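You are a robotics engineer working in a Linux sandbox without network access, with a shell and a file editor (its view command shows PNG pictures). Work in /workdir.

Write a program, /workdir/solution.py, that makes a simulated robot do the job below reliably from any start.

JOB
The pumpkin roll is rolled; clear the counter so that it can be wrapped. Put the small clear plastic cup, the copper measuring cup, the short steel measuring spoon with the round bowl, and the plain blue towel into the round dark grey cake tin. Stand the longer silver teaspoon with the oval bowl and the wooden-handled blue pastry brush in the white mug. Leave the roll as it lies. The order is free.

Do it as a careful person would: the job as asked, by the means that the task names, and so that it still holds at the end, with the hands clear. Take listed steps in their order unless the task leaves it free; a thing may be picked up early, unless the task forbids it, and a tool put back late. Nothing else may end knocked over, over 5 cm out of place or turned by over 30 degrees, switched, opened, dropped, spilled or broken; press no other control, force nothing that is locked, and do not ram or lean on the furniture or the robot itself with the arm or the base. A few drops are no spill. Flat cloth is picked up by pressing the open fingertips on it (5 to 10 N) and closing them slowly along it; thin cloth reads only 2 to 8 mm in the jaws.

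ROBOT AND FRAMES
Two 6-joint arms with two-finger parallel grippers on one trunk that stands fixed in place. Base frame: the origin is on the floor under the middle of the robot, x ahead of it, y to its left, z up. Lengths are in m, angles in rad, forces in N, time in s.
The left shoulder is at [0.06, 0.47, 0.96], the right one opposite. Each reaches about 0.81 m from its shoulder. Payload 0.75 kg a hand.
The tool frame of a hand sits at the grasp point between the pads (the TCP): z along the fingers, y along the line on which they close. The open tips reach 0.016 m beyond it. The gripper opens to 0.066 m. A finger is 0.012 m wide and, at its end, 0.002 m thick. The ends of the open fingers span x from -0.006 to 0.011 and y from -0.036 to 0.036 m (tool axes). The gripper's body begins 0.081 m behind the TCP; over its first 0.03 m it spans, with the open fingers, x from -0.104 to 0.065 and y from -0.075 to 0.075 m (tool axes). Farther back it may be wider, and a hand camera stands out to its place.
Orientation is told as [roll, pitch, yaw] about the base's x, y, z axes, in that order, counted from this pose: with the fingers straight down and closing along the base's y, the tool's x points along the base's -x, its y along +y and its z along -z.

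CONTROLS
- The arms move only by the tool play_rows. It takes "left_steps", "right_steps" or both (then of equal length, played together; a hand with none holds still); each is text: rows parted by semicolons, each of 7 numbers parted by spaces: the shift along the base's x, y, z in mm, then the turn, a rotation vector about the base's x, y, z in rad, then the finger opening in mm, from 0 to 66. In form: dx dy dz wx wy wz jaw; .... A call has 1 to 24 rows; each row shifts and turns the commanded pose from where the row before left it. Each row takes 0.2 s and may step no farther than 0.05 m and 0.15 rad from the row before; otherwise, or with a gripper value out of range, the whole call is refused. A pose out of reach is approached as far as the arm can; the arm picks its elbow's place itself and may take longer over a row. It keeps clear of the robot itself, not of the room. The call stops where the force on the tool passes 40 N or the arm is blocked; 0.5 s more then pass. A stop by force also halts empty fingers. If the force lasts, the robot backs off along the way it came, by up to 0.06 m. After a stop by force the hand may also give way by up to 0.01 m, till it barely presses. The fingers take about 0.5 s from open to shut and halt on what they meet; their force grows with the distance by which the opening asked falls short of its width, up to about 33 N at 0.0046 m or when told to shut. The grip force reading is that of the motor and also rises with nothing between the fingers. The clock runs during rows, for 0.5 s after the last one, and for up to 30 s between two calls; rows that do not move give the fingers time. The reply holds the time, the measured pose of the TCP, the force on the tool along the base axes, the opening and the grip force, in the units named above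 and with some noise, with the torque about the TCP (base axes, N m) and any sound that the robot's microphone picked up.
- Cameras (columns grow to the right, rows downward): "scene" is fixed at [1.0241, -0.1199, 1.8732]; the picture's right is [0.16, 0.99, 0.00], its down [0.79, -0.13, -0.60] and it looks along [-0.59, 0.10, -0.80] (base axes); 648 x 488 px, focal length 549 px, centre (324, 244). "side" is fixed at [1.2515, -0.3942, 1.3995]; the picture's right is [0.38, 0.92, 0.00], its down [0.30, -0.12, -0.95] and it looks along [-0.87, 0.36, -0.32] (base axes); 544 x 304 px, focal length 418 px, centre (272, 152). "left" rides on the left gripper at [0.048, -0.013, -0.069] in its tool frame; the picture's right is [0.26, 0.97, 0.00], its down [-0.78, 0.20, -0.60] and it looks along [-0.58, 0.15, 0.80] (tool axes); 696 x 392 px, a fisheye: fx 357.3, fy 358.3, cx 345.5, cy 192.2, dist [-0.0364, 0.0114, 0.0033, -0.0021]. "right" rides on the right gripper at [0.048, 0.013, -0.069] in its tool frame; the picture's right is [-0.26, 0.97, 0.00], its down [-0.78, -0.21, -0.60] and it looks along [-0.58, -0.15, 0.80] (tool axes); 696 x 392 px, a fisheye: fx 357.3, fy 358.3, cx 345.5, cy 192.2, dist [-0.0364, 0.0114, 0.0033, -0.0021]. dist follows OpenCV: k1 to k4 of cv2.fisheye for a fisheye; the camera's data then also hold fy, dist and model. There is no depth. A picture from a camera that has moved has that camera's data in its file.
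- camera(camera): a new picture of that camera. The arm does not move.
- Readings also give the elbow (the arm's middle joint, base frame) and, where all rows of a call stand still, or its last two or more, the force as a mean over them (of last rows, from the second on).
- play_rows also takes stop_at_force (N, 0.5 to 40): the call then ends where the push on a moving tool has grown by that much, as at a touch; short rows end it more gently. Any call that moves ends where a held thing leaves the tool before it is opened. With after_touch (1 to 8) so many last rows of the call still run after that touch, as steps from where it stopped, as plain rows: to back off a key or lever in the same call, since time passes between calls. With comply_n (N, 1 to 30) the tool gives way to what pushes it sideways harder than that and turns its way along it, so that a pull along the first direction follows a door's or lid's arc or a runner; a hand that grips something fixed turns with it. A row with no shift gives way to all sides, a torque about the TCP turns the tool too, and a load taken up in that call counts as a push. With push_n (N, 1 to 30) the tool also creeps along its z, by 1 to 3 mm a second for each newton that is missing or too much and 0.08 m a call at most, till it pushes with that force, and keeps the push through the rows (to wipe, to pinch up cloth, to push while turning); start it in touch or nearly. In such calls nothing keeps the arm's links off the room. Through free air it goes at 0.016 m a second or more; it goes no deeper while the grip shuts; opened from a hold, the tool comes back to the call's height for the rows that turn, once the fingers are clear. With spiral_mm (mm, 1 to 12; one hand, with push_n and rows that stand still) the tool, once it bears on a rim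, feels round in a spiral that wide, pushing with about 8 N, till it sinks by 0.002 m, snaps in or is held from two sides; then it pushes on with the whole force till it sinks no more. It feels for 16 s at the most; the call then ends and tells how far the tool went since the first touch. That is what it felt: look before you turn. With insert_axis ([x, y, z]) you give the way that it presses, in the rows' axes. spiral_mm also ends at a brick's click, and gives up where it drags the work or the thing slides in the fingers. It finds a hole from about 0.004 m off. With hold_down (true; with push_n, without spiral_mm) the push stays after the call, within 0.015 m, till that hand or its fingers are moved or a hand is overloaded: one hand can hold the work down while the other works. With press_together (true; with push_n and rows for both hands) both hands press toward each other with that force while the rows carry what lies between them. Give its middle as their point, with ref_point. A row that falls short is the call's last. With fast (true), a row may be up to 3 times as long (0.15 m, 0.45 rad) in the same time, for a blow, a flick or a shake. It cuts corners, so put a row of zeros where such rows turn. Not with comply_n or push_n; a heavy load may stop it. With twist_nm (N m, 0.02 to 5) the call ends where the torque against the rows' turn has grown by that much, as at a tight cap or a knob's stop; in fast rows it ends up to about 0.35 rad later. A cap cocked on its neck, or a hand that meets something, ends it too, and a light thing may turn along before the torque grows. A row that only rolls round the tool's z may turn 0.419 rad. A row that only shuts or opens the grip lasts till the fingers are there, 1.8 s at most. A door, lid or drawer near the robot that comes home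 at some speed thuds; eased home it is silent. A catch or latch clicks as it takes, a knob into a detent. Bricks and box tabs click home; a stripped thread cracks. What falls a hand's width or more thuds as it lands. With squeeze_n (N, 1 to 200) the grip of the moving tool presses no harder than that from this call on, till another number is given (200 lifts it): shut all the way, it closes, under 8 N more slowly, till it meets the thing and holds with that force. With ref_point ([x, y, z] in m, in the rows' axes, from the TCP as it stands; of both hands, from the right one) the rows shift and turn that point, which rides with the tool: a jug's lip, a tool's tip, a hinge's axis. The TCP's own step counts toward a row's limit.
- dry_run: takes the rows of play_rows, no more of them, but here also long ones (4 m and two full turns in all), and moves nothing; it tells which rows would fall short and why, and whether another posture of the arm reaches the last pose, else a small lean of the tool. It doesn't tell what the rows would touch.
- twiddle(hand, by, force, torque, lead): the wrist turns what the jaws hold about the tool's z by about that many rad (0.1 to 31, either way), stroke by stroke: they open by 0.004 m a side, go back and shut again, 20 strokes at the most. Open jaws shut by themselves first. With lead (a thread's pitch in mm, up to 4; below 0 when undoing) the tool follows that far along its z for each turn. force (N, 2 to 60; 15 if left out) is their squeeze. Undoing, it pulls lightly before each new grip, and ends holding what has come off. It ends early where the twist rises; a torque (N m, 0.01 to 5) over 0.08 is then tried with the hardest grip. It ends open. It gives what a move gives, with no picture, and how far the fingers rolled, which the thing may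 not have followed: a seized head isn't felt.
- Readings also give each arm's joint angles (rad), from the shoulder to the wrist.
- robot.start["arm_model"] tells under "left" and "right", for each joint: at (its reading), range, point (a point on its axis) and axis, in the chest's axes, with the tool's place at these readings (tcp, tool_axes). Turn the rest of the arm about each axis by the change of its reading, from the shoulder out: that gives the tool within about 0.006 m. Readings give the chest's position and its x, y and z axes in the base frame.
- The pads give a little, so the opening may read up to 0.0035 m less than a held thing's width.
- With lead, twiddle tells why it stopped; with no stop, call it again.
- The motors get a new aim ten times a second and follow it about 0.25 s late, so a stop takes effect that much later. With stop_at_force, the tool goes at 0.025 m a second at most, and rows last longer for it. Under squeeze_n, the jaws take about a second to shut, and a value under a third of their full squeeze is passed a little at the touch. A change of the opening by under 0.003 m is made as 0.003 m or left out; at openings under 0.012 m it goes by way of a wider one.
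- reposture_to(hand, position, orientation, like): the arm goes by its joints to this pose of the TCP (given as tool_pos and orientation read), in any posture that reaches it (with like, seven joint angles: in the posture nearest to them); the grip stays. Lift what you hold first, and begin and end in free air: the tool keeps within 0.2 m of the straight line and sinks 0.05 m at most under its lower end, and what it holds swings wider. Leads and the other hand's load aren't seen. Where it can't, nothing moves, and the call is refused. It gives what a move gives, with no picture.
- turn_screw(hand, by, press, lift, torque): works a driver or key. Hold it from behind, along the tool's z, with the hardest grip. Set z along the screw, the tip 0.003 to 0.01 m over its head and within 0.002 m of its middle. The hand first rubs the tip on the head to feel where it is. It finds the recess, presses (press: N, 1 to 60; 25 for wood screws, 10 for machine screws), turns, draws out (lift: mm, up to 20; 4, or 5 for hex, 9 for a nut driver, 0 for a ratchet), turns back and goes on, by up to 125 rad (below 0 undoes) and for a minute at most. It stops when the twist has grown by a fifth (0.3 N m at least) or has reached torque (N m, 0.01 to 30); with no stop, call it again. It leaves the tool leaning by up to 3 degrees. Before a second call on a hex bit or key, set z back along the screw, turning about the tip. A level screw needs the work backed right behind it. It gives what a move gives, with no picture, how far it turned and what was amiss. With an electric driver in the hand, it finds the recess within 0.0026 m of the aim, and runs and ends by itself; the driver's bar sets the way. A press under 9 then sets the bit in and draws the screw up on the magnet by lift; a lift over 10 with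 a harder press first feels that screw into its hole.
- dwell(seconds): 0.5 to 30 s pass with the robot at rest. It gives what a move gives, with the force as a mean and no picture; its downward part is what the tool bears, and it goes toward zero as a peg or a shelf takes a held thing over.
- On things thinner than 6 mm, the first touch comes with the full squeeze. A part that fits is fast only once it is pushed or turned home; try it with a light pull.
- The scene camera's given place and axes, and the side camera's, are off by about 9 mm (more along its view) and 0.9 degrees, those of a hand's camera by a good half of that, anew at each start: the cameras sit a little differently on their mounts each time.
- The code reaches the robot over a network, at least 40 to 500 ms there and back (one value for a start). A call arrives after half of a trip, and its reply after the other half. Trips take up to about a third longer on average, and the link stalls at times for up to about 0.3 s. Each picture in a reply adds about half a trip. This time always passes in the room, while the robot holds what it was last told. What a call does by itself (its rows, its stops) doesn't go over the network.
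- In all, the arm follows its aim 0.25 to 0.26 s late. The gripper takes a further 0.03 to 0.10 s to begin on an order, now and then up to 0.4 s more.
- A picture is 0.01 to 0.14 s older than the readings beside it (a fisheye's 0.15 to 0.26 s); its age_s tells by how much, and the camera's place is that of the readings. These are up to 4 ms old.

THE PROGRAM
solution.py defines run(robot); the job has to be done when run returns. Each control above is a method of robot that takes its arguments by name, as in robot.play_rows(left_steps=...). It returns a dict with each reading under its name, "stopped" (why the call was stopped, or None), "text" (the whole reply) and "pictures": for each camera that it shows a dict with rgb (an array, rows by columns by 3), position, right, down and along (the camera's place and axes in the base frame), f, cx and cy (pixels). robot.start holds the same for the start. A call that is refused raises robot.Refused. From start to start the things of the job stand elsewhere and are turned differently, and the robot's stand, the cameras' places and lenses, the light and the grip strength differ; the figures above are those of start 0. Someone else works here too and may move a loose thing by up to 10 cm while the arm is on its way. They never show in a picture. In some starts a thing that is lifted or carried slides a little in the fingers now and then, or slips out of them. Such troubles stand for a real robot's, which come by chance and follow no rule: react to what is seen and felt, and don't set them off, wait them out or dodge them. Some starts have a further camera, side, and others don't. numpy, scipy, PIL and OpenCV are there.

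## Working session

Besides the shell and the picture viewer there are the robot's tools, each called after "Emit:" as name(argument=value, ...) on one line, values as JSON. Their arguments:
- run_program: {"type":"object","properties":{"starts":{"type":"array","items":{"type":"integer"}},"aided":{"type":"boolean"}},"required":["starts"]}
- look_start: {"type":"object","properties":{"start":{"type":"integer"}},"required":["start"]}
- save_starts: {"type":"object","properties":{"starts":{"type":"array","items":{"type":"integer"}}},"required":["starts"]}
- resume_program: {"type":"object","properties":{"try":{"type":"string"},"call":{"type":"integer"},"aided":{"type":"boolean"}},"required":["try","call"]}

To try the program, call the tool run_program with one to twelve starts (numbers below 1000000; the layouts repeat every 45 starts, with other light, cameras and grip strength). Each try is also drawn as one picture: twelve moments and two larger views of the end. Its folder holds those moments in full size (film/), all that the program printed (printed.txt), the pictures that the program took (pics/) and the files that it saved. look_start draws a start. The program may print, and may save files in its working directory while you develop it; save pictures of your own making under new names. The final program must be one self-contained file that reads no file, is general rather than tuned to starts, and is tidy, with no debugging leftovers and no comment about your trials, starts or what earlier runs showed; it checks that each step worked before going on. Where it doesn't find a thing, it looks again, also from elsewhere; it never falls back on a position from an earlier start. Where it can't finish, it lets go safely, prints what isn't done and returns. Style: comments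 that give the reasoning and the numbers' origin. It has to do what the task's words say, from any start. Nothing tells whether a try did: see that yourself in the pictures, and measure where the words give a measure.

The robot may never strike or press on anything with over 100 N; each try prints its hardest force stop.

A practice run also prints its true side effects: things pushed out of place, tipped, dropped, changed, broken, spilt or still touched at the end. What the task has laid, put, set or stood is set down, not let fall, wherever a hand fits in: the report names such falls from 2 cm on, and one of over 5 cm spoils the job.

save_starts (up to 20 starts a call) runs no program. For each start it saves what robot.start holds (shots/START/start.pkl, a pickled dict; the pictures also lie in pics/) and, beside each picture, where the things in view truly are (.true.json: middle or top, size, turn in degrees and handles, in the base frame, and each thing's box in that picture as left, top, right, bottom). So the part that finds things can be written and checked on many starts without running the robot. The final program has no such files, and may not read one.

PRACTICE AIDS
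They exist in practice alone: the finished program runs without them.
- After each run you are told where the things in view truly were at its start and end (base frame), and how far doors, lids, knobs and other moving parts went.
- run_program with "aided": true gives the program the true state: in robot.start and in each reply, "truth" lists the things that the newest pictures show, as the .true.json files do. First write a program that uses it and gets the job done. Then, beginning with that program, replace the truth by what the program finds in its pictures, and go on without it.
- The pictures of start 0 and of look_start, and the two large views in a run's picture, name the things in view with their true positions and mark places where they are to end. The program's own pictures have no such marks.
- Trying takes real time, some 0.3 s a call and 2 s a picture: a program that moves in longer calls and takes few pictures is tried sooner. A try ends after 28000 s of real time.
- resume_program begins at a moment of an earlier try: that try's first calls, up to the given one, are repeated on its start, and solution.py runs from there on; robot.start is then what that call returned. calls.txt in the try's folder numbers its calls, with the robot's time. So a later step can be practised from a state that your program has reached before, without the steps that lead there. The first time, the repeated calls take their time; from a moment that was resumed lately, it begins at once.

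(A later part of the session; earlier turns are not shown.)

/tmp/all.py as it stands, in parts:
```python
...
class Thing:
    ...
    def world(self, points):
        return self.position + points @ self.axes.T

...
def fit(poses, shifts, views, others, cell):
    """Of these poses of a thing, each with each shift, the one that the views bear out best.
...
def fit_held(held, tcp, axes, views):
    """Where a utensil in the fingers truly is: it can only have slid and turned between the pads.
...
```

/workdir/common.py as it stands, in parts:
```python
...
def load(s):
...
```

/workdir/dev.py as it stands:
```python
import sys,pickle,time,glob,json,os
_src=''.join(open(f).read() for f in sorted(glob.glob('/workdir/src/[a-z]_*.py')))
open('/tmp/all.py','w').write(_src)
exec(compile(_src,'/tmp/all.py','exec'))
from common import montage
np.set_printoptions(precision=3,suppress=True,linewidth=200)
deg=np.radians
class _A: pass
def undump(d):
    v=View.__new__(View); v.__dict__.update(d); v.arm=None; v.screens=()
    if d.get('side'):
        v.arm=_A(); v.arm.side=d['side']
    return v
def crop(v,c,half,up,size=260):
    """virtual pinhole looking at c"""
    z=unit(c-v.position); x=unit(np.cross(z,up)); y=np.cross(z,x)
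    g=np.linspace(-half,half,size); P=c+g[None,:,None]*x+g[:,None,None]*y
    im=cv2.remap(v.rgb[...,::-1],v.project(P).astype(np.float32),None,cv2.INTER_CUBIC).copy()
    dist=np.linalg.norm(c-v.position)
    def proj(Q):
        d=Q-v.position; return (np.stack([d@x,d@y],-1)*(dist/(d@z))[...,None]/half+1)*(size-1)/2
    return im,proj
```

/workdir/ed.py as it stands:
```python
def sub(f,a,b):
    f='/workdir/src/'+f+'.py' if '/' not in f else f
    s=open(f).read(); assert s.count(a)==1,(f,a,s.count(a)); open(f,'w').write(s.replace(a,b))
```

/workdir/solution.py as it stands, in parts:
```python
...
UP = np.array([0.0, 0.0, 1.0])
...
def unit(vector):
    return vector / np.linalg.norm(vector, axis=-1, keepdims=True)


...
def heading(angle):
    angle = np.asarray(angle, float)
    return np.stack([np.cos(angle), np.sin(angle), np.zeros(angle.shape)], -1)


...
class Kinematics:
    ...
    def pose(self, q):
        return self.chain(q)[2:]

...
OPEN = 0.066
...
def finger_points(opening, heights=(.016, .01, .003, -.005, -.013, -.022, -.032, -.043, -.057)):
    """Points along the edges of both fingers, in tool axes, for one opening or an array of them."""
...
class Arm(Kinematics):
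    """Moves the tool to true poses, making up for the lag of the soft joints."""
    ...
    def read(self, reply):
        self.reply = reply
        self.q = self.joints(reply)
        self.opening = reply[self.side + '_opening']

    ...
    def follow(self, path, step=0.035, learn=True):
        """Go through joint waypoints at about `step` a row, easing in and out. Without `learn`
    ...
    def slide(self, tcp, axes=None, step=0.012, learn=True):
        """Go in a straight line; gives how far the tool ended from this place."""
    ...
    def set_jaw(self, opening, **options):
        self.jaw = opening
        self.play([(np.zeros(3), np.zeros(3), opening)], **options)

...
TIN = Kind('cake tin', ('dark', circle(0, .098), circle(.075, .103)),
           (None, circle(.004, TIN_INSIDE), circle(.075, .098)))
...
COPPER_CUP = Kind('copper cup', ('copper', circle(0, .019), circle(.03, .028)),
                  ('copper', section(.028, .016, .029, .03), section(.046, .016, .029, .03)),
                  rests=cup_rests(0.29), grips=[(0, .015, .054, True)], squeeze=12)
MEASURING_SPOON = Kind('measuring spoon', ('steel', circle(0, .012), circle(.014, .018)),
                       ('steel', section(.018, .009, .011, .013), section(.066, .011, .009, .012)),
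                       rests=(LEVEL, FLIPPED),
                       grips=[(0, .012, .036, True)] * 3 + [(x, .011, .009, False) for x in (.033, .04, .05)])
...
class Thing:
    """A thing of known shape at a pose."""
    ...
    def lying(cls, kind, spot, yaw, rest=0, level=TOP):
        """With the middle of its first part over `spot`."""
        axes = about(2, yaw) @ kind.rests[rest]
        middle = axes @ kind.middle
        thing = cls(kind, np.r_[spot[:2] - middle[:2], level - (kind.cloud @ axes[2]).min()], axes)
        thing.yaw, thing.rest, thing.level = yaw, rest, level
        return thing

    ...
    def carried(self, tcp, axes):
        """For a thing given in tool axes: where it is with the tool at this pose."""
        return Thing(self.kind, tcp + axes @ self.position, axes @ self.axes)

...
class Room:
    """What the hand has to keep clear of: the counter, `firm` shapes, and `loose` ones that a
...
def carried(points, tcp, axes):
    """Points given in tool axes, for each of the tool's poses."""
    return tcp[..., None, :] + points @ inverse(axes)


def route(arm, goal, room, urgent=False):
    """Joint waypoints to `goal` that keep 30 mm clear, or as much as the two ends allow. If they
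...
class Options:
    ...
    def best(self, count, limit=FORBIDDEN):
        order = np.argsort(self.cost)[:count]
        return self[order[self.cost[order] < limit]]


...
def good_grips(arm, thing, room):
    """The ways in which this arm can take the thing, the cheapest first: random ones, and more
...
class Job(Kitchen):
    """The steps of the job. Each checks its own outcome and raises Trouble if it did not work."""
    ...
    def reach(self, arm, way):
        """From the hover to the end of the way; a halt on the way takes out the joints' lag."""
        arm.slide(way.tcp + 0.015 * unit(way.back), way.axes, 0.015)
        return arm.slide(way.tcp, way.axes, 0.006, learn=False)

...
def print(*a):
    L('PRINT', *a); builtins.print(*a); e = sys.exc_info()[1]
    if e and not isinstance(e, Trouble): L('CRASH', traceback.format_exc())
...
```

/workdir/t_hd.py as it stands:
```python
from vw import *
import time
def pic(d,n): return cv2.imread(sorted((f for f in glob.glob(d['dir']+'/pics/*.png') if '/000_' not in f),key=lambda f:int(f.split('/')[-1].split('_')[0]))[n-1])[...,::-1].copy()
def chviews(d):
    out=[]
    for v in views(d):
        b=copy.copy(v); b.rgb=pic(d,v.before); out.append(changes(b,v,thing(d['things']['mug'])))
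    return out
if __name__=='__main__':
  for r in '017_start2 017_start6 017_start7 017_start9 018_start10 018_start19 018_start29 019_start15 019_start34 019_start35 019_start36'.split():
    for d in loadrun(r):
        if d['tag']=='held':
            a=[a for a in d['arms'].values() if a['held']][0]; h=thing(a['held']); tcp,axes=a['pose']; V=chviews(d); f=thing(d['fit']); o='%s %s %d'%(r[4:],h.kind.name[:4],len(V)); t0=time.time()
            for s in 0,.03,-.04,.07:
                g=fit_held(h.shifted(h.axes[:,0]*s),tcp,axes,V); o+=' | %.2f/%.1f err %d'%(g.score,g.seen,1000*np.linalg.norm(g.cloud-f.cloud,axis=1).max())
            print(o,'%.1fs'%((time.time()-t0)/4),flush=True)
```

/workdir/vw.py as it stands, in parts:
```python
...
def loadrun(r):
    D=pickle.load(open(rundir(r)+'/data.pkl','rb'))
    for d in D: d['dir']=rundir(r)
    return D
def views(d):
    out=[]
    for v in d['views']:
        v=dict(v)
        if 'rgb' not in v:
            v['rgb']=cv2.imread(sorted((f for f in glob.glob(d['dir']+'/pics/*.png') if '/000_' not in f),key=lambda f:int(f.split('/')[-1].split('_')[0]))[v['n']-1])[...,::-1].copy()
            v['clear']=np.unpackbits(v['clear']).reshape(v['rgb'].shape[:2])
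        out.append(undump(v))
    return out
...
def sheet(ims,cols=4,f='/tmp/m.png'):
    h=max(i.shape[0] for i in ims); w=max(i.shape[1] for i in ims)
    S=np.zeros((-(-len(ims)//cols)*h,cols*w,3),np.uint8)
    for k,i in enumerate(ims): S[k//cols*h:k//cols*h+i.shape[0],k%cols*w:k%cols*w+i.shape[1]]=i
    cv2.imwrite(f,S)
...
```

```bash
cd /workdir && cat > exp/e10.py <<'E'

import pickle
np.set_printoptions(precision=1, suppress=True, linewidth=220)
def run(robot):
    st = robot.start
    st.setdefault('pictures', {})['left'] = robot.camera(camera='left')['pictures']['left']
    arm = Arm(robot, 'left')
    arm.errors = np.array(ERR)
    tcp0, axes = arm.pose(arm.q)
    def cup():
        r = robot.camera(camera='scene')
        return [(t['centre'], t.get('yaw'), t.get('tilt')) for t in r['truth'] if 'copper' in t['name']]
    print('start', tcp0 * 1000, cup())
    for squeeze, dz, dx in TRIALS:
        fwd = unit(axes[:, 2] * (1, 1, 0))
        arm.slide(tcp0 + 0.008 * UP + dx * fwd, axes)
        miss = arm.slide(tcp0 - (0.0025 + dz) * UP + dx * fwd, axes, 0.006, learn=False)
        arm.set_jaw(0, squeeze_n=squeeze)
        o = [arm.opening * 1000]; g = arm.reply['left_grasp_force']; z = (arm.pose(arm.q)[0] - tcp0) * 1000
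        try:
            arm.slide(tcp0 + 0.02 * UP + dx * fwd, axes); o.append(arm.opening * 1000)
            c = cup()
            for _ in range(2):
                arm.read(robot.dwell(seconds=2)); o.append(arm.opening * 1000)
            arm.slide(tcp0 + 0.002 * UP + dx * fwd, axes, 0.006, learn=False)
        except Trouble as t:
            o.append(-1); c = None
        arm.set_jaw(OPEN, squeeze_n=200)
        print('sq', squeeze, 'dz', dz, 'dx', dx, 'grip', g, 'at', z, 'open', np.array(o), c, cup())
E
cat > mkexp.sh <<'E'
#!/bin/sh
# mkexp.sh expfile run 'python line'
cd /workdir; cat src/[a-z]_*.py > solution.py
python - "$2" >> solution.py <<'P'
import sys,pickle,glob
D=pickle.load(open(glob.glob('runs/%s*'%sys.argv[1])[0]+'/data.pkl','rb'))
print('ERRS =',[e.tolist() for e in D[0]['errors']]); print('ERR = ERRS[0]')
P
echo "$3" >> solution.py; cat exp/$1 >> solution.py; python -m py_compile solution.py
E
chmod +x mkexp.sh; ./mkexp.sh e10.py 022_start8 'TRIALS=[(12,0,0),(30,0,0),(5,0,0),(12,0,0),(12,.004,0),(30,0,0),(5,0,0),(20,0,0),(12,0,.004),(30,0,.004),(12,0,-.003),(30,0,-.003)]'
```

```text
Traceback (most recent call last):
  File "<stdin>", line 3, in <module>
KeyError: 'errors'
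```

Emit:
resume_program(try="022_start8", call=94, aided=true)

```text
start 8: the program crashed; ended at 191 s after 1 calls; force stops 0; side effects: none; picture: runs/023_start8/film.png
truly, at the start (base frame, m): small clear cup middle [0.545, 0.117, 0.936], turned 132.0 degrees; cake tin middle [0.455, 0.3, 0.947], turned 90.0 degrees; copper measuring cup middle [0.568, 0.079, 0.925], turned 78.0 degrees; steel measuring spoon middle [0.45, 0.134, 0.917], turned 90.0 degrees; plain tea towel middle [0.469, 0.51, 0.912], its own corners [[0.571, 0.429, 0.91], [0.572, 0.435, 0.912], [0.564, 0.433, 0.914], [0.562, 0.431, 0.916]], 26% lying open; teaspoon middle [0.345, 0.086, 0.917], turned -34.0 degrees; mug middle [0.56, -0.154, 0.957], turned -139.0 degrees; pastry brush middle [0.47, -0.024, 0.916], turned 176.0 degrees; dial middle [0.51, -0.31, 0.958], turned to 0.0 degrees (shut 0.0, open 355.0); stand mixer speed dial middle [0.575, -0.667, 1.198], turned to 0.0 degrees (shut 0.0, open 120.0); kitchen timer middle [0.51, -0.31, 0.927], turned 100.0 degrees; kitchen scale middle [0.59, -0.46, 0.919], turned 90.0 degrees; left sink cover middle [0.57, 0.307, 0.903], turned 90.0 degrees; stand mixer head middle [0.649, -0.74, 1.196], turned to -0.0 degrees (shut 0.0, open 50.0); kitchen scale tare button middle [0.676, -0.405, 0.929], slid to -0.0 (shut 0.0, open 0.002)
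truly, at the end (base frame, m): small clear cup middle [0.525, 0.28, 0.934], turned -164.0 degrees; cake tin middle [0.455, 0.3, 0.947], turned 90.0 degrees; copper measuring cup middle [0.568, 0.079, 0.925], turned 78.0 degrees; steel measuring spoon middle [0.45, 0.134, 0.917], turned 90.0 degrees; plain tea towel middle [0.469, 0.51, 0.912], its own corners [[0.571, 0.429, 0.91], [0.572, 0.435, 0.912], [0.564, 0.433, 0.914], [0.562, 0.431, 0.916]], 26% lying open; teaspoon middle [0.345, 0.086, 0.917], turned -34.0 degrees; mug middle [0.56, -0.154, 0.957], turned -139.0 degrees; pastry brush middle [0.47, -0.024, 0.916], turned 176.0 degrees; left sink cover middle [0.57, 0.307, 0.903], turned 90.0 degrees; dial middle [0.51, -0.31, 0.958], turned to 0.0 degrees (shut 0.0, open 355.0); kitchen timer middle [0.51, -0.31, 0.927], turned 100.0 degrees; red pill vial middle [0.7, -0.25, 0.949], turned 90.0 degrees; pill vial cap middle [0.7, -0.25, 0.984], turned 90.0 degrees; dark sugared towel middle [0.913, -0.033, 0.918], its own corners [[0.956, -0.168, 0.918], [1.092, 0.172, 0.914], [0.761, 0.2, 0.914], [0.861, -0.093, 0.918]], 73% lying open; stand mixer speed dial middle [0.575, -0.667, 1.198], turned to 0.0 degrees (shut 0.0, open 120.0); kitchen scale middle [0.59, -0.46, 0.919], turned 90.0 degrees
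truly, parts that move: dial turns from 0 (shut) to 355 (open) degrees: 0 at the start, 0 to 0 on the way, 0 at the end; stand mixer speed dial turns from 0 (shut) to 120 (open) degrees: 0 at the start, 0 to 0 on the way, 0 at the end; stand mixer head turns from 0 (shut) to 50 (open) degrees: -0 at the start, -0 to -0 on the way, -0 at the end; kitchen scale tare button slides from 0 (shut) to 2 (open) mm: -0 at the start, -0 to -0 on the way, -0 at the end
Traceback (most recent call last):
  File "solution.py", line 2081, in run
    arm.errors = np.array(ERR)
                          ^^^
NameError: name 'ERR' is not defined
```

```bash
cd /workdir && sed -i "s/for e in D\[0\]\['errors'\]/for e in [d for d in D if 'errors' in d][0]['errors']/" mkexp.sh && ./mkexp.sh e10.py 022_start8 'TRIALS=[(12,0,0),(30,0,0),(5,0,0),(12,0,0),(12,.004,0),(30,0,0),(5,0,0),(20,0,0),(12,0,.004),(30,0,.004),(12,0,-.003),(30,0,-.003)]' && grep -c "^ERR" solution.py
```

```text
2
```

Emit:
resume_program(try="022_start8", call=94, aided=true)

```text
start 8: the program ran to its end; ended at 366 s after 120 calls; force stops 0; side effects: none; picture: runs/024_start8/film.png
truly, at the start (base frame, m): small clear cup middle [0.545, 0.117, 0.936], turned 132.0 degrees; cake tin middle [0.455, 0.3, 0.947], turned 90.0 degrees; copper measuring cup middle [0.568, 0.079, 0.925], turned 78.0 degrees; steel measuring spoon middle [0.45, 0.134, 0.917], turned 90.0 degrees; plain tea towel middle [0.469, 0.51, 0.912], its own corners [[0.571, 0.429, 0.91], [0.572, 0.435, 0.912], [0.564, 0.433, 0.914], [0.562, 0.431, 0.916]], 26% lying open; teaspoon middle [0.345, 0.086, 0.917], turned -34.0 degrees; mug middle [0.56, -0.154, 0.957], turned -139.0 degrees; pastry brush middle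 [0.47, -0.024, 0.916], turned 176.0 degrees; dial middle [0.51, -0.31, 0.958], turned to 0.0 degrees (shut 0.0, open 355.0); stand mixer speed dial middle [0.575, -0.667, 1.198], turned to 0.0 degrees (shut 0.0, open 120.0); kitchen timer middle [0.51, -0.31, 0.927], turned 100.0 degrees; kitchen scale middle [0.59, -0.46, 0.919], turned 90.0 degrees; left sink cover middle [0.57, 0.307, 0.903], turned 90.0 degrees; stand mixer head middle [0.649, -0.74, 1.196], turned to -0.0 degrees (shut 0.0, open 50.0); kitchen scale tare button middle [0.676, -0.405, 0.929], slid to -0.0 (shut 0.0, open 0.002)
truly, at the end (base frame, m): small clear cup middle [0.525, 0.28, 0.934], turned -164.0 degrees; cake tin middle [0.455, 0.3, 0.947], turned 90.0 degrees; copper measuring cup middle [0.587, 0.036, 0.925], turned 125.0 degrees; steel measuring spoon middle [0.45, 0.134, 0.917], turned 90.0 degrees; plain tea towel middle [0.469, 0.51, 0.912], its own corners [[0.571, 0.429, 0.91], [0.572, 0.435, 0.912], [0.564, 0.433, 0.914], [0.562, 0.431, 0.916]], 26% lying open; teaspoon middle [0.345, 0.086, 0.917], turned -34.0 degrees; mug middle [0.56, -0.154, 0.957], turned -139.0 degrees; pastry brush middle [0.47, -0.024, 0.916], turned 176.0 degrees; left sink cover middle [0.57, 0.307, 0.903], turned 90.0 degrees; dial middle [0.51, -0.31, 0.958], turned to 0.0 degrees (shut 0.0, open 355.0); kitchen timer middle [0.51, -0.31, 0.927], turned 100.0 degrees; red pill vial middle [0.7, -0.25, 0.949], turned 90.0 degrees; pill vial cap middle [0.7, -0.25, 0.984], turned 90.0 degrees; dark sugared towel middle [0.913, -0.033, 0.918], its own corners [[0.956, -0.168, 0.918], [1.092, 0.172, 0.914], [0.761, 0.2, 0.914], [0.861, -0.093, 0.918]], 73% lying open; stand mixer speed dial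 middle [0.575, -0.667, 1.198], turned to 0.0 degrees (shut 0.0, open 120.0); kitchen scale middle [0.59, -0.46, 0.919], turned 90.0 degrees
truly, parts that move: dial turns from 0 (shut) to 355 (open) degrees: 0 at the start, 0 to 0 on the way, 0 at the end; stand mixer speed dial turns from 0 (shut) to 120 (open) degrees: 0 at the start, 0 to 0 on the way, 0 at the end; stand mixer head turns from 0 (shut) to 50 (open) degrees: -0 at the start, -0 to -0 on the way, -0 at the end; kitchen scale tare button slides from 0 (shut) to 2 (open) mm: -0 at the start, -0 to -0 on the way, -0 at the end
start [561.8  65.1 928.7] [([0.568, 0.079, 0.925], 78.0, 180)]
sq 12 dz 0 dx 0 grip 11.9 at [-1.  -0.5  0. ] open [54.2 54.1 54.1 54.1] [([0.565, 0.077, 0.941], 78.0, 179)] [([0.564, 0.077, 0.925], 78.0, 180)]
sq 30 dz 0 dx 0 grip 31.0 at [ 1.2 -0.4  4. ] open [52.  41.4 41.3 41.3] [([0.567, 0.078, 0.925], 74.0, 178)] [([0.571, 0.076, 0.925], 74.0, 180)]
sq 5 dz 0 dx 0 grip 6.7 at [-1.  -0.7  0.6] open [53.8 53.7 53.7 53.7] [([0.569, 0.075, 0.939], 74.0, 179)] [([0.567, 0.072, 0.925], 71.0, 180)]
sq 12 dz 0 dx 0 grip 9.6 at [1.1 1.6 0.8] open [54.  43.9 43.  41.7] [([0.569, 0.074, 0.925], 73.0, 180)] [([0.571, 0.07, 0.925], 74.0, 180)]
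sq 12 dz 0.004 dx 0 grip 10.1 at [ 2.6  0.5 -0.6] open [54.4 -1. ] None [([0.578, 0.055, 0.925], 88.0, 180)]
sq 30 dz 0 dx 0 grip 21.2 at [ 0.8  1.8 -0.8] open [0. 0. 0. 0.] [([0.586, 0.049, 0.925], 99.0, 180)] [([0.586, 0.049, 0.925], 99.0, 180)]
sq 5 dz 0 dx 0 grip 6.3 at [-0.8  0.  -1.5] open [16.6 16.6 16.6 16.6] [([0.581, 0.04, 0.933], 123.0, 165)] [([0.583, 0.04, 0.925], 126.0, 180)]
sq 20 dz 0 dx 0 grip 18.2 at [0.4 2.1 0.2] open [16.1 16.1 16.1 16.1] [([0.586, 0.038, 0.934], 123.0, 164)] [([0.586, 0.037, 0.925], 123.0, 180)]
sq 12 dz 0 dx 0.004 grip 10.9 at [ 3.4 -2.2 -0.8] open [16.3 16.3 16.3 16.3] [([0.588, 0.034, 0.935], 124.0, 161)] [([0.587, 0.035, 0.925], 124.0, 180)]
sq 30 dz 0 dx 0.004 grip 30.6 at [ 0.7 -5.  -0.4] open [15.9 15.9 15.9 15.9] [([0.589, 0.035, 0.944], 126.0, 180)] [([0.587, 0.036, 0.925], 125.0, 180)]
sq 12 dz 0 dx -0.003 grip 4.3 at [ 1.7  6.2 -0.7] open [0. 0. 0. 0.] [([0.587, 0.036, 0.925], 125.0, 180)] [([0.587, 0.036, 0.925], 125.0, 180)]
sq 30 dz 0 dx -0.003 grip 21.0 at [ 1.9  4.5 -0.7] open [0. 0. 0. 0.] [([0.587, 0.036, 0.925], 125.0, 180)] [([0.587, 0.036, 0.925], 125.0, 180)]
```

```bash
cd /workdir && cat > exp/e11.py <<'E'

np.set_printoptions(precision=1, suppress=True, linewidth=220)
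_grips = grips
def grips(thing, choices):
    o = _grips(thing, choices)
    if MODE[0] == 'tab':
        tips = carried(finger_points(0, [.016]), o.tcp, o.axes)
        weight = np.exp((tips[..., 2].min(1, keepdims=True) - tips[..., 2]) / 0.001)[..., None]
        corner = (tips * weight).sum(1) / weight.sum(1)
        o.tcp = o.tcp + np.c_[(o.point - corner)[:, :2], thing.level - 0.002 - tips[..., 2].min(1)]
    return o
MODE = ['rim']
def run(robot):
    st = robot.start
    st.setdefault('pictures', {})['left'] = robot.camera(camera='left')['pictures']['left']
    arm = Arm(robot, 'left')
    arm.errors = np.array(ERR)
    room = Room([Thing.lying(TIN, np.array([.455, .296, 0]), 0), Thing.lying(MEASURING_SPOON, np.array([.45, .106, 0]), 1.57)])
    def cup():
        r = robot.camera(camera='scene')
        t = [t for t in r['truth'] if 'copper' in t['name']]
        return (t[0]['centre'], t[0].get('yaw'), t[0].get('tilt')) if t else None
    tcp, axes = arm.pose(arm.q); arm.slide(tcp + 0.06 * UP, axes)
    c = cup()
    for mode, squeeze in TRIALS:
        MODE[0] = mode
        COPPER_CUP.grips = np.array([(0, .015, .054, True)] if mode == 'rim' else [(.039, .0295, .016, False)])
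        yaw = np.radians(c[1])
        thing = Thing.lying(COPPER_CUP, np.array(c[0]) - 0.009 * heading(yaw) + (-.0016, -.0057, 0), yaw, 0)
        options = good_grips(arm, thing, room).best(5)
        if not len(options): print(mode, 'no grip'); continue
        grip = options[0]
        arm.set_jaw(grip.opening, squeeze_n=200)
        arm.follow(route(arm, grip.q[-1], Room(room.firm + [thing]), True))
        miss = Job.reach(None, arm, grip)
        arm.set_jaw(0, squeeze_n=squeeze)
        o = [arm.opening * 1000]; g = arm.reply['left_grasp_force']; z = (arm.pose(arm.q)[0] - grip.tcp) * 1000
        held = None
        try:
            arm.slide(grip.tcp + 0.025 * UP, grip.axes); o.append(arm.opening * 1000)
            arm.read(robot.dwell(seconds=4)); o.append(arm.opening * 1000)
            held = cup()
            arm.slide(grip.tcp + 0.004 * UP, grip.axes, 0.006, learn=False)
        except Trouble as t:
            o.append(-1)
        arm.set_jaw(grip.opening, squeeze_n=200)
        arm.slide(grip.tcp + grip.back, grip.axes)
        c = cup() or c
        print(mode, squeeze, 'cost %.1f tilt %d' % (grip.cost, np.degrees(np.arccos(-grip.axes[2, 2]))), 'grip', g, 'miss', miss * 1000, z, 'open', np.array(o), held and (held[0][2], held[2]), c)
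E
./mkexp.sh e11.py 022_start8 'TRIALS=[("rim",12),("rim",5),("tab",200),("rim",8),("rim",3)]*6' && grep -c "^ERR" solution.py
```

```text
2
```

Emit:
resume_program(try="022_start8", call=94, aided=true)

```text
start 8: the program ran to its end; ended at 677 s after 311 calls; force stops 0; side effects: none; picture: runs/025_start8/film.png
truly, at the start (base frame, m): small clear cup middle [0.545, 0.117, 0.936], turned 132.0 degrees; cake tin middle [0.455, 0.3, 0.947], turned 90.0 degrees; copper measuring cup middle [0.568, 0.079, 0.925], turned 78.0 degrees; steel measuring spoon middle [0.45, 0.134, 0.917], turned 90.0 degrees; plain tea towel middle [0.469, 0.51, 0.912], its own corners [[0.571, 0.429, 0.91], [0.572, 0.435, 0.912], [0.564, 0.433, 0.914], [0.562, 0.431, 0.916]], 26% lying open; teaspoon middle [0.345, 0.086, 0.917], turned -34.0 degrees; mug middle [0.56, -0.154, 0.957], turned -139.0 degrees; pastry brush middle [0.47, -0.024, 0.916], turned 176.0 degrees; dial middle [0.51, -0.31, 0.958], turned to 0.0 degrees (shut 0.0, open 355.0); stand mixer speed dial middle [0.575, -0.667, 1.198], turned to 0.0 degrees (shut 0.0, open 120.0); kitchen timer middle [0.51, -0.31, 0.927], turned 100.0 degrees; kitchen scale middle [0.59, -0.46, 0.919], turned 90.0 degrees; left sink cover middle [0.57, 0.307, 0.903], turned 90.0 degrees; stand mixer head middle [0.649, -0.74, 1.196], turned to -0.0 degrees (shut 0.0, open 50.0); kitchen scale tare button middle [0.676, -0.405, 0.929], slid to -0.0 (shut 0.0, open 0.002)
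truly, at the end (base frame, m): small clear cup middle [0.525, 0.28, 0.934], turned -164.0 degrees; cake tin middle [0.455, 0.3, 0.947], turned 90.0 degrees; copper measuring cup middle [0.537, 0.111, 0.925], turned 85.0 degrees; steel measuring spoon middle [0.45, 0.134, 0.917], turned 90.0 degrees; plain tea towel middle [0.469, 0.51, 0.912], its own corners [[0.571, 0.429, 0.91], [0.572, 0.435, 0.912], [0.564, 0.433, 0.914], [0.562, 0.431, 0.916]], 26% lying open; teaspoon middle [0.345, 0.086, 0.917], turned -34.0 degrees; mug middle [0.56, -0.154, 0.957], turned -139.0 degrees; pastry brush middle [0.47, -0.024, 0.916], turned 176.0 degrees; left sink cover middle [0.57, 0.307, 0.903], turned 90.0 degrees; dial middle [0.51, -0.31, 0.958], turned to 0.0 degrees (shut 0.0, open 355.0); kitchen timer middle [0.51, -0.31, 0.927], turned 100.0 degrees; stand mixer speed dial middle [0.575, -0.667, 1.198], turned to 0.0 degrees (shut 0.0, open 120.0); pill vial cap middle [0.7, -0.25, 0.984], turned 90.0 degrees; red pill vial middle [0.7, -0.25, 0.949], turned 90.0 degrees; kitchen scale middle [0.59, -0.46, 0.919], turned 90.0 degrees; dark sugared towel middle [0.913, -0.033, 0.918], its own corners [[0.956, -0.168, 0.918], [1.092, 0.172, 0.914], [0.761, 0.2, 0.914], [0.861, -0.093, 0.918]], 73% lying open
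truly, parts that move: dial turns from 0 (shut) to 355 (open) degrees: 0 at the start, 0 to 0 on the way, 0 at the end; stand mixer speed dial turns from 0 (shut) to 120 (open) degrees: 0 at the start, 0 to 0 on the way, 0 at the end; stand mixer head turns from 0 (shut) to 50 (open) degrees: -0 at the start, -0 to -0 on the way, -0 at the end; kitchen scale tare button slides from 0 (shut) to 2 (open) mm: -0 at the start, -0 to -0 on the way, -0 at the end
10.2 miss [ 1.2 -1.4  2.4] [ 1.5 -3.   3.8] open [53.8 51.1 51.1 -1. ] (0.945, 169) ([0.555, 0.11, 0.925], 80.0, 180)
rim 5 cost 1.7 tilt 35 grip 5.9 miss [2.  1.5 3.4] [ 0.3 -0.9  2.4] open [54.2 54.2 54.2] (0.952, 180) ([0.554, 0.11, 0.925], 80.0, 180)
tab no grip
rim 8 cost 1.6 tilt 28 grip 5.3 miss [-1.9 -0.2  1.8] [-1.4 -1.9  2.5] open [54.7 54.6 54.6] (0.949, 180) ([0.555, 0.11, 0.925], 79.0, 180)
rim 3 cost 1.6 tilt 29 grip 3.1 miss [1.2 0.2 2.7] [ 0.5 -3.5  2.6] open [55.1 55.  55. ] (0.95, 179) ([0.552, 0.11, 0.925], 78.0, 180)
rim 12 cost 1.6 tilt 35 grip 10.8 miss [ 0.9 -0.2  2.8] [ 1.3 -0.1  1.7] open [54.4 54.4 54.4] (0.949, 180) ([0.549, 0.11, 0.925], 78.0, 180)
rim 5 cost 1.7 tilt 24 grip 6.0 miss [-0.5 -0.5  2.7] [-1.8 -3.3  1.8] open [54.7 54.1 54.1] (0.95, 179) ([0.547, 0.111, 0.925], 80.0, 180)
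tab no grip
rim 8 cost 1.6 tilt 30 grip 6.9 miss [-0.1 -0.7  2.8] [-2.3 -2.2  2. ] open [54.8 52.8 52.8] (0.949, 173) ([0.546, 0.115, 0.925], 85.0, 180)
rim 3 cost 1.4 tilt 27 grip 3.6 miss [-0.3 -0.7  2.5] [1.3 0.1 1.6] open [55.1 55.  55. ] (0.951, 180) ([0.544, 0.114, 0.925], 85.0, 180)
rim 12 cost 1.8 tilt 29 grip 10.5 miss [-0.3  1.4  2.5] [ 0.2 -0.9  1.9] open [55.2 54.  54. ] (0.949, 177) ([0.547, 0.114, 0.925], 82.0, 180)
rim 5 cost 1.7 tilt 30 grip 6.5 miss [ 0.4 -0.1  1.1] [1.2 1.  1.6] open [54.2 54.2 54.2] (0.95, 179) ([0.545, 0.111, 0.925], 82.0, 180)
tab 200 cost 10.6 tilt 21 grip 31.2 miss [0.1 0.1 3.8] [-0.2  0.2  3.2] open [15.8 15.8 15.8] (0.945, 175) ([0.544, 0.108, 0.925], 82.0, 180)
rim 8 cost 1.6 tilt 28 grip 6.7 miss [ 0.3 -1.   3.3] [-0.5 -3.3  2.3] open [54.4 53.  53. ] (0.947, 177) ([0.544, 0.112, 0.925], 86.0, 180)
rim 3 cost 1.6 tilt 25 grip 2.6 miss [ 0.2 -0.8  2.8] [-1.  -2.2  2.2] open [55.2 55.2 55.2] (0.949, 180) ([0.542, 0.113, 0.925], 86.0, 180)
rim 12 cost 1.5 tilt 22 grip 9.8 miss [-0.8 -1.4  2.1] [2.6 0.6 2.4] open [54.3 -1. ] None ([0.542, 0.112, 0.925], 83.0, 180)
rim 5 cost 1.5 tilt 30 grip 6.6 miss [ 0.8 -1.   2. ] [3.1 0.3 1.9] open [55.  54.9 54.9] (0.951, 180) ([0.54, 0.112, 0.925], 83.0, 180)
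tab 200 cost 10.3 tilt 16 grip 30.8 miss [0.4 0.  1.9] [-1.1 -0.7  1.1] open [15.9 15.9 15.9] (0.944, 179) ([0.54, 0.112, 0.925], 85.0, 180)
rim 8 cost 1.6 tilt 25 grip 6.0 miss [-0.7 -1.   2.4] [1.3 1.3 1.7] open [55.9 55.9 55.9] (0.948, 180) ([0.539, 0.112, 0.925], 84.0, 180)
rim 3 cost 1.4 tilt 26 grip 2.8 miss [-0.6 -1.   2. ] [2.5 1.5 1.8] open [55.2 55.  55. ] (0.952, 179) ([0.537, 0.111, 0.925], 85.0, 180)
```

```bash
cd /workdir && head -12 runs/025_start8/printed.txt
```

```text
rim 12 cost 1.8 tilt 44 grip 11.5 miss [-0.6 -0.4  3.2] [-0.6 -0.3  1.9] open [54.6 54.2 54.2] (0.95, 178) ([0.564, 0.077, 0.925], 77.0, 180)
rim 5 cost 1.7 tilt 37 grip 4.8 miss [-1.2 -0.2  2.1] [-3.1 -3.   2.2] open [54.6 54.5 54.5] (0.951, 179) ([0.564, 0.078, 0.925], 76.0, 180)
tab no grip
rim 8 cost 1.7 tilt 36 grip 5.6 miss [1.4 0.3 2.5] [-0.  -0.8  2.2] open [54.9 54.8 54.8] (0.95, 179) ([0.564, 0.079, 0.925], 75.0, 180)
rim 3 cost 1.7 tilt 33 grip 3.5 miss [0.9 0.5 2.9] [ 0.6 -1.3  2.9] open [55.8 55.8 55.8] (0.951, 180) ([0.562, 0.08, 0.925], 76.0, 180)
rim 12 cost 1.7 tilt 36 grip 11.9 miss [ 0.  -0.1  2.8] [ 1.2 -0.6  3.2] open [54.1 54.1 54.1] (0.951, 180) ([0.562, 0.082, 0.925], 76.0, 180)
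rim 5 cost 1.6 tilt 41 grip 7.5 miss [1.4 0.9 2.3] [ 0.2 -0.6  2.3] open [55.4 54.9 54.9] (0.947, 179) ([0.563, 0.081, 0.925], 74.0, 180)
tab no grip
rim 8 cost 1.6 tilt 36 grip 5.7 miss [ 1.1 -0.9  2.6] [-0.2 -3.1  2.4] open [54.4 -1. ] None ([0.571, 0.088, 0.925], 83.0, 180)
rim 3 cost 1.8 tilt 35 grip 1.3 miss [1.9 0.2 1.6] [ 3.1 -0.6  2.8] open [55. -1.] None ([0.568, 0.09, 0.925], 86.0, 180)
rim 12 cost 1.8 tilt 33 grip 10.2 miss [ 1.2 -1.4  2.4] [ 1.5 -3.   3.8] open [53.8 51.1 51.1 -1. ] (0.945, 169) ([0.555, 0.11, 0.925], 80.0, 180)
rim 5 cost 1.7 tilt 35 grip 5.9 miss [2.  1.5 3.4] [ 0.3 -0.9  2.4] open [54.2 54.2 54.2] (0.952, 180) ([0.554, 0.11, 0.925], 80.0, 180)
```

```bash
cd /workdir && python - <<'E'
from ed import sub
sub('f_things', "grips=[(0, .015, .054, True)], squeeze=12)", "grips=[(0, .015, .054, True)], squeeze=5)")
E
cat > t_hd2.py <<'E'
from t_hd import *
runs=sorted(d[5:] for d in glob.glob('runs/0*') if int(d[5:8])>=17 and os.path.exists(d+'/data.pkl'))
if sys.argv[1:]: runs=sys.argv[1:]
ends=lambda t: t.world(np.array([[t.kind.span[0],0,.005],[t.kind.span[1],0,.005]]))
for r in runs:
    for d in pickle.load(open('runs/'+r+'/data.pkl','rb')):
        d['dir']='/workdir/runs/'+r
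        if d['tag']=='held':
            a=[a for a in d['arms'].values() if a['held']][0]; h=thing(a['held']); tcp,axes=a['pose']; V=chviews(d); e=h.carried(tcp,axes)
            f=fit_held(h,tcp,axes,V); es=fit([e],np.zeros((1,3)),V,(),.001)
            tr=d['truth'].get(h.kind.name); c=np.array(tr['centre'])
            print('%-11s %s %3d %d views  exp sc %.2f err %s | fit sc %.2f seen %.2f err %s  moved %.0f'%(r,h.kind.name[:4],d['n'],len(V),es.score,((ends(e).mean(0)-c)*1000).round(),f.score,f.seen,((ends(f).mean(0)-c)*1000).round(),1000*np.linalg.norm(f.cloud-e.cloud,axis=1).max()),flush=True)
E
python t_hd2.py
```

```text
017_start2  teas 206 2 views  exp sc 0.31 err [ 2.  2. -1.] | fit sc 0.43 seen 0.88 err [3. 3. 3.]  moved 4
017_start2  past 264 2 views  exp sc 0.54 err [ 1.  0. -2.] | fit sc 0.55 seen 0.85 err [ 1.  0. -2.]  moved 2
017_start6  teas 265 1 views  exp sc 0.21 err [-5. -3. -1.] | fit sc 0.31 seen 0.41 err [-7. -1. -6.]  moved 8
017_start6  teas 267 1 views  exp sc 0.28 err [-7.  1. -6.] | fit sc 0.30 seen 0.39 err [-5. -1. -1.]  moved 6
017_start6  past 295 1 views  exp sc 0.36 err [-6. -1. -1.] | fit sc 0.39 seen 0.30 err [-5.  1. -2.]  moved 2
017_start7  teas 202 2 views  exp sc 0.38 err [-1.  1. -1.] | fit sc 0.39 seen 0.88 err [-1.  1. -1.]  moved 0
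017_start7  past 237 2 views  exp sc 0.34 err [-3.  1. -1.] | fit sc 0.40 seen 0.63 err [-4.  1. -6.]  moved 7
017_start7  past 241 2 views  exp sc 0.38 err [-4.  2. -6.] | fit sc 0.39 seen 0.64 err [-2.  1. -5.]  moved 3
017_start9  past 206 1 views  exp sc 0.31 err [-0. -3. -0.] | fit sc 0.33 seen 0.37 err [ 1. -4. -0.]  moved 3
018_start10 teas 238 2 views  exp sc 0.24 err [ 0. -1.  2.] | fit sc 0.39 seen 0.97 err [-2. -1.  1.]  moved 4
018_start10 past 270 1 views  exp sc 0.37 err [-0.  0. -3.] | fit sc 0.42 seen 0.32 err [-2. -1.  2.]  moved 6
018_start19 teas 285 1 views  exp sc 0.29 err [-4.  3. -2.] | fit sc 0.35 seen 0.16 err [-3.  4. -9.]  moved 10
018_start19 teas 287 1 views  exp sc 0.28 err [ -4.   4. -11.] | fit sc 0.30 seen 0.18 err [-3.  5. -8.]  moved 3
018_start19 past 376 1 views  exp sc 0.28 err [-5.  2. -5.] | fit sc 0.29 seen 0.24 err [-11.   9. -17.]  moved 15
018_start19 past 418 1 views  exp sc 0.32 err [-5.  1. -4.] | fit sc 0.33 seen 0.21 err [-5.  1. -4.]  moved 2
018_start29 teas 208 1 views  exp sc 0.34 err [ 1.  1. -1.] | fit sc 0.34 seen 0.31 err [6. 6. 9.]  moved 12
018_start29 teas 210 1 views  exp sc 0.16 err [8. 7. 9.] | fit sc 0.36 seen 0.28 err [10.  9.  5.]  moved 18
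018_start29 teas 212 1 views  exp sc 0.19 err [ 9. 10.  8.] | fit sc 0.30 seen 0.39 err [4. 5. 0.]  moved 13
018_start29 teas 214 1 views  exp sc 0.31 err [ 4.  4. -0.] | fit sc 0.36 seen 0.34 err [5. 6. 5.]  moved 6
018_start29 past 242 1 views  exp sc 0.41 err [ 1. -0. -1.] | fit sc 0.42 seen 0.36 err [ 2. -0. -1.]  moved 2
019_start15 teas 205 1 views  exp sc 0.11 err [ 6. -2. -2.] | fit sc 0.23 seen 0.35 err [ 3. -1.  2.]  moved 8
019_start15 past 250 1 views  exp sc 0.41 err [ 4. -0. -1.] | fit sc 0.41 seen 0.29 err [ 4. -0. -1.]  moved 0
019_start34 teas 199 2 views  exp sc 0.09 err [7. 4. 2.] | fit sc 0.30 seen 1.04 err [3. 4. 2.]  moved 7
019_start34 teas 203 2 views  exp sc 0.31 err [3. 4. 3.] | fit sc 0.31 seen 1.15 err [3. 4. 2.]  moved 2
019_start34 past 242 2 views  exp sc 0.42 err [ 3.  3. -0.] | fit sc 0.42 seen 0.80 err [ 3.  3. -0.]  moved 0
019_start35 teas 163 2 views  exp sc 0.24 err [ 4. -2.  2.] | fit sc 0.43 seen 0.94 err [ 1. -1.  1.]  moved 4
019_start35 past 199 2 views  exp sc 0.35 err [ 0. -2.  2.] | fit sc 0.48 seen 0.95 err [ 0. -3. -1.]  moved 5
019_start36 teas 197 2 views  exp sc 0.36 err [3. 6. 1.] | fit sc 0.41 seen 0.71 err [3. 6. 1.]  moved 2
019_start36 past 236 2 views  exp sc 0.45 err [ 4.  4. -2.] | fit sc 0.47 seen 0.86 err [ 3.  4. -1.]  moved 2
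020_start13 teas 178 1 views  exp sc 0.40 err [ 6.  4. -1.] | fit sc 0.50 seen 0.46 err [7. 3. 0.]  moved 6
020_start13 past 205 1 views  exp sc 0.29 err [ 4.  5. -1.] | fit sc 0.30 seen 0.28 err [ 5.  8. -4.]  moved 6
020_start13 past 207 1 views  exp sc 0.28 err [ 5.  8. -4.] | fit sc 0.30 seen 0.30 err [ 3.  5. -3.]  moved 6
020_start13 past 209 1 views  exp sc 0.39 err [ 3.  6. -4.] | fit sc 0.40 seen 0.29 err [ 3.  6. -2.]  moved 2
020_start14 teas 161 2 views  exp sc 0.37 err [ 2. -1. -2.] | fit sc 0.37 seen 0.96 err [ 2. -1. -2.]  moved 0
020_start14 past 199 2 views  exp sc 0.45 err [ 2.  1. -2.] | fit sc 0.47 seen 0.66 err [ 2.  1. -1.]  moved 1
020_start16 teas 203 2 views  exp sc 0.24 err [ 6.  5. -2.] | fit sc 0.38 seen 0.92 err [ 4.  3. -1.]  moved 4
020_start16 past 237 2 views  exp sc 0.28 err [5. 2. 1.] | fit sc 0.47 seen 0.81 err [ 7.  1. -2.]  moved 7
020_start16 past 241 2 views  exp sc 0.33 err [ 7.  1. -3.] | fit sc 0.47 seen 0.80 err [ 6.  2. -1.]  moved 5
020_start17 teas 194 2 views  exp sc 0.27 err [11.  4.  1.] | fit sc 0.35 seen 1.18 err [11.  3. -1.]  moved 3
020_start17 past 225 1 views  exp sc 0.29 err [12.  2.  2.] | fit sc 0.42 seen 0.49 err [ 9.  1. -2.]  moved 4
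020_start22 teas 183 1 views  exp sc 0.16 err [1. 3. 0.] | fit sc 0.22 seen 0.22 err [-2. -5. -4.]  moved 10
020_start22 past 211 1 views  exp sc 0.32 err [-1.  1. -2.] | fit sc 0.34 seen 0.25 err [ 1.  1. -2.]  moved 1
020_start6  teas 243 1 views  exp sc 0.33 err [-5. -1. -3.] | fit sc 0.32 seen 0.39 err [-5. -2. -5.]  moved 5
020_start6  past 270 1 views  exp sc 0.38 err [-6. -3. -0.] | fit sc 0.52 seen 0.39 err [-6. -1.  2.]  moved 4
022_start11 teas 198 2 views  exp sc 0.21 err [ 7. -2.  0.] | fit sc 0.52 seen 1.04 err [ 3. -1. -1.]  moved 9
022_start11 teas 202 2 views  exp sc 0.44 err [ 4. -0. -2.] | fit sc 0.46 seen 1.02 err [ 4. -1.  0.]  moved 2
022_start11 past 241 2 views  exp sc 0.40 err [ 2. -1.  4.] | fit sc 0.44 seen 1.03 err [ 2. -2.  2.]  moved 4
022_start12 teas 192 1 views  exp sc 0.39 err [ 7. -3.  1.] | fit sc 0.46 seen 0.39 err [ 7. -4.  4.]  moved 5
022_start12 past 219 1 views  exp sc 0.22 err [ 6. -3. -1.] | fit sc 0.32 seen 0.16 err [23. -5.  5.]  moved 31
022_start12 past 221 1 views  exp sc 0.28 err [23. -6.  6.] | fit sc 0.30 seen 0.16 err [29. -7.  8.]  moved 14
022_start12 past 223 1 views  exp sc 0.25 err [28. -9.  9.] | fit sc 0.26 seen 0.26 err [23. -9. 10.]  moved 9
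022_start12 past 225 1 views  exp sc 0.27 err [24. -7. 11.] | fit sc 0.27 seen 0.20 err [24. -8. 11.]  moved 2
022_start3  teas 182 2 views  exp sc 0.40 err [ 7. -0.  2.] | fit sc 0.47 seen 1.09 err [7. 0. 3.]  moved 2
022_start3  past 219 2 views  exp sc 0.54 err [ 6.  1. -1.] | fit sc 0.59 seen 0.59 err [ 6.  1. -1.]  moved 2
022_start4  teas 179 2 views  exp sc 0.38 err [ 2. -3.  0.] | fit sc 0.40 seen 0.99 err [ 2. -3.  1.]  moved 2
022_start4  past 215 2 views  exp sc 0.33 err [-2. -2.  2.] | fit sc 0.53 seen 1.09 err [-2. -3.  3.]  moved 6
022_start5  teas 162 2 views  exp sc 0.23 err [5. 7. 1.] | fit sc 0.40 seen 0.70 err [ 3.  4. -1.]  moved 4
022_start5  past 199 2 views  exp sc 0.40 err [5. 1. 0.] | fit sc 0.46 seen 0.72 err [ 3.  4. -5.]  moved 8
022_start5  past 203 2 views  exp sc 0.34 err [ 5.  4. -6.] | fit sc 0.40 seen 0.77 err [ 4.  4. -3.]  moved 4
022_start8  teas 241 2 views  exp sc 0.38 err [-2. -7.  1.] | fit sc 0.41 seen 0.84 err [-1. -7.  2.]  moved 5
022_start8  past 273 1 views  exp sc 0.34 err [-2. -7. -1.] | fit sc 0.36 seen 0.34 err [-3. -7.  2.]  moved 3
```

```bash
cd /workdir && cat rp.py; cat t_st.py; cat ed.py
```

```text
# replay helpers: a Kitchen at a logged moment
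from vw import *
class FakeArm(Arm):
    def __init__(s,side,e):
        Kinematics.__init__(s,side); s.errors=e; s.palm=np.vstack(palm_parts(side)); s.opening=OPEN; s.held=None; s.q=s.solve(PARKING[side],DOWN)
def kitchen(run,n):
    D=loadrun(run); S=[d for d in D if d['tag']=='survey'][0]; d=[d for d in D if d['n']<=n][-1]
    K=Job.__new__(Job); K.arms=[FakeArm(s,e) for s,e in zip(SHOULDER,S['errors'])]
    K.surveyed=views(S); K.slab=S['slab']; T=[thing(t) for t in S['things'].values()]
    K.ours=[t.cloud for t in T]+[find_towel(K.surveyed,T)]; K.clutter=clutter(K.surveyed,K.slab,K.ours)
    K.things={KINDS[k]:thing(t) for k,t in d['things'].items()}; K.stowed={KINDS[k] for k in d['stowed'] if k in KINDS}; K.lost=set()
    return K,D,d
def gaps(arm,w,room,load):
    pose=arm.pose(w.q[None]); f=finger_points(np.array([w.opening]))[:,None]
    return 'slack %.3f fingers %.1f load %.1f loose %.1f body %s'%(slack(w.q).min(),1000*room.least(carried(f,*pose))[0],1000*Room(room.firm).least(carried(load,*pose))[0],1000*Room(room.loose).least(carried(load,*pose))[0],np.round(1000*room.body_gap(arm,w.q),1))
from vw import *
ims=[]
for r in sys.argv[1:]:
    D=loadrun(r); S=[d for d in D if d['tag']=='standing']
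    for d in S[-1:]:
        mug=thing(d['things']['mug']); f=thing(d['fit'])
        for v in views(d): ims.append(tile(v,mug.middle+UP*.05,.13,[f],label=r+' %s'%v.side))
        d=D[-1]; v=views(d)[-1]; ims.append(tile(v,mug.middle+UP*.05,.13,[],label='end'))
sheet(ims,5)
def sub(f,a,b):
    f='/workdir/src/'+f+'.py' if '/' not in f else f
    s=open(f).read(); assert s.count(a)==1,(f,a,s.count(a)); open(f,'w').write(s.replace(a,b))
```

```bash
cd /workdir && python - <<'E'
from vw import *
D=loadrun('022_start12'); d=[d for d in D if d['n']==241][0]
fs=sorted((f for f in glob.glob(d['dir']+'/pics/*.png') if '/000_' not in f),key=lambda f:int(f.split('/')[-1].split('_')[0]))
n0=d['views'][0]['n']
ims=[]
for n in range(n0-1,n0+3):
    im=cv2.imread(fs[n-1]); im=cv2.resize(im,None,fx=.8,fy=.8); cv2.putText(im,fs[n-1].split('/')[-1],(5,15),0,.5,(0,255,255)); ims.append(im)
sheet(ims,2)
E
sed -n '228,242p' runs/022_start12/calls.txt
```

```text
228 438.6 s play_rows
229 441.3 s play_rows
230 442.8 s play_rows
231 443.0 s camera
232 446.8 s play_rows
233 449.9 s play_rows
234 450.1 s camera
235 456.7 s play_rows
236 458.2 s dwell
237 458.4 s camera
238 463.1 s play_rows
239 464.5 s dwell
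240 464.7 s camera
241 464.9 s camera
242 470.2 s play_rows
```

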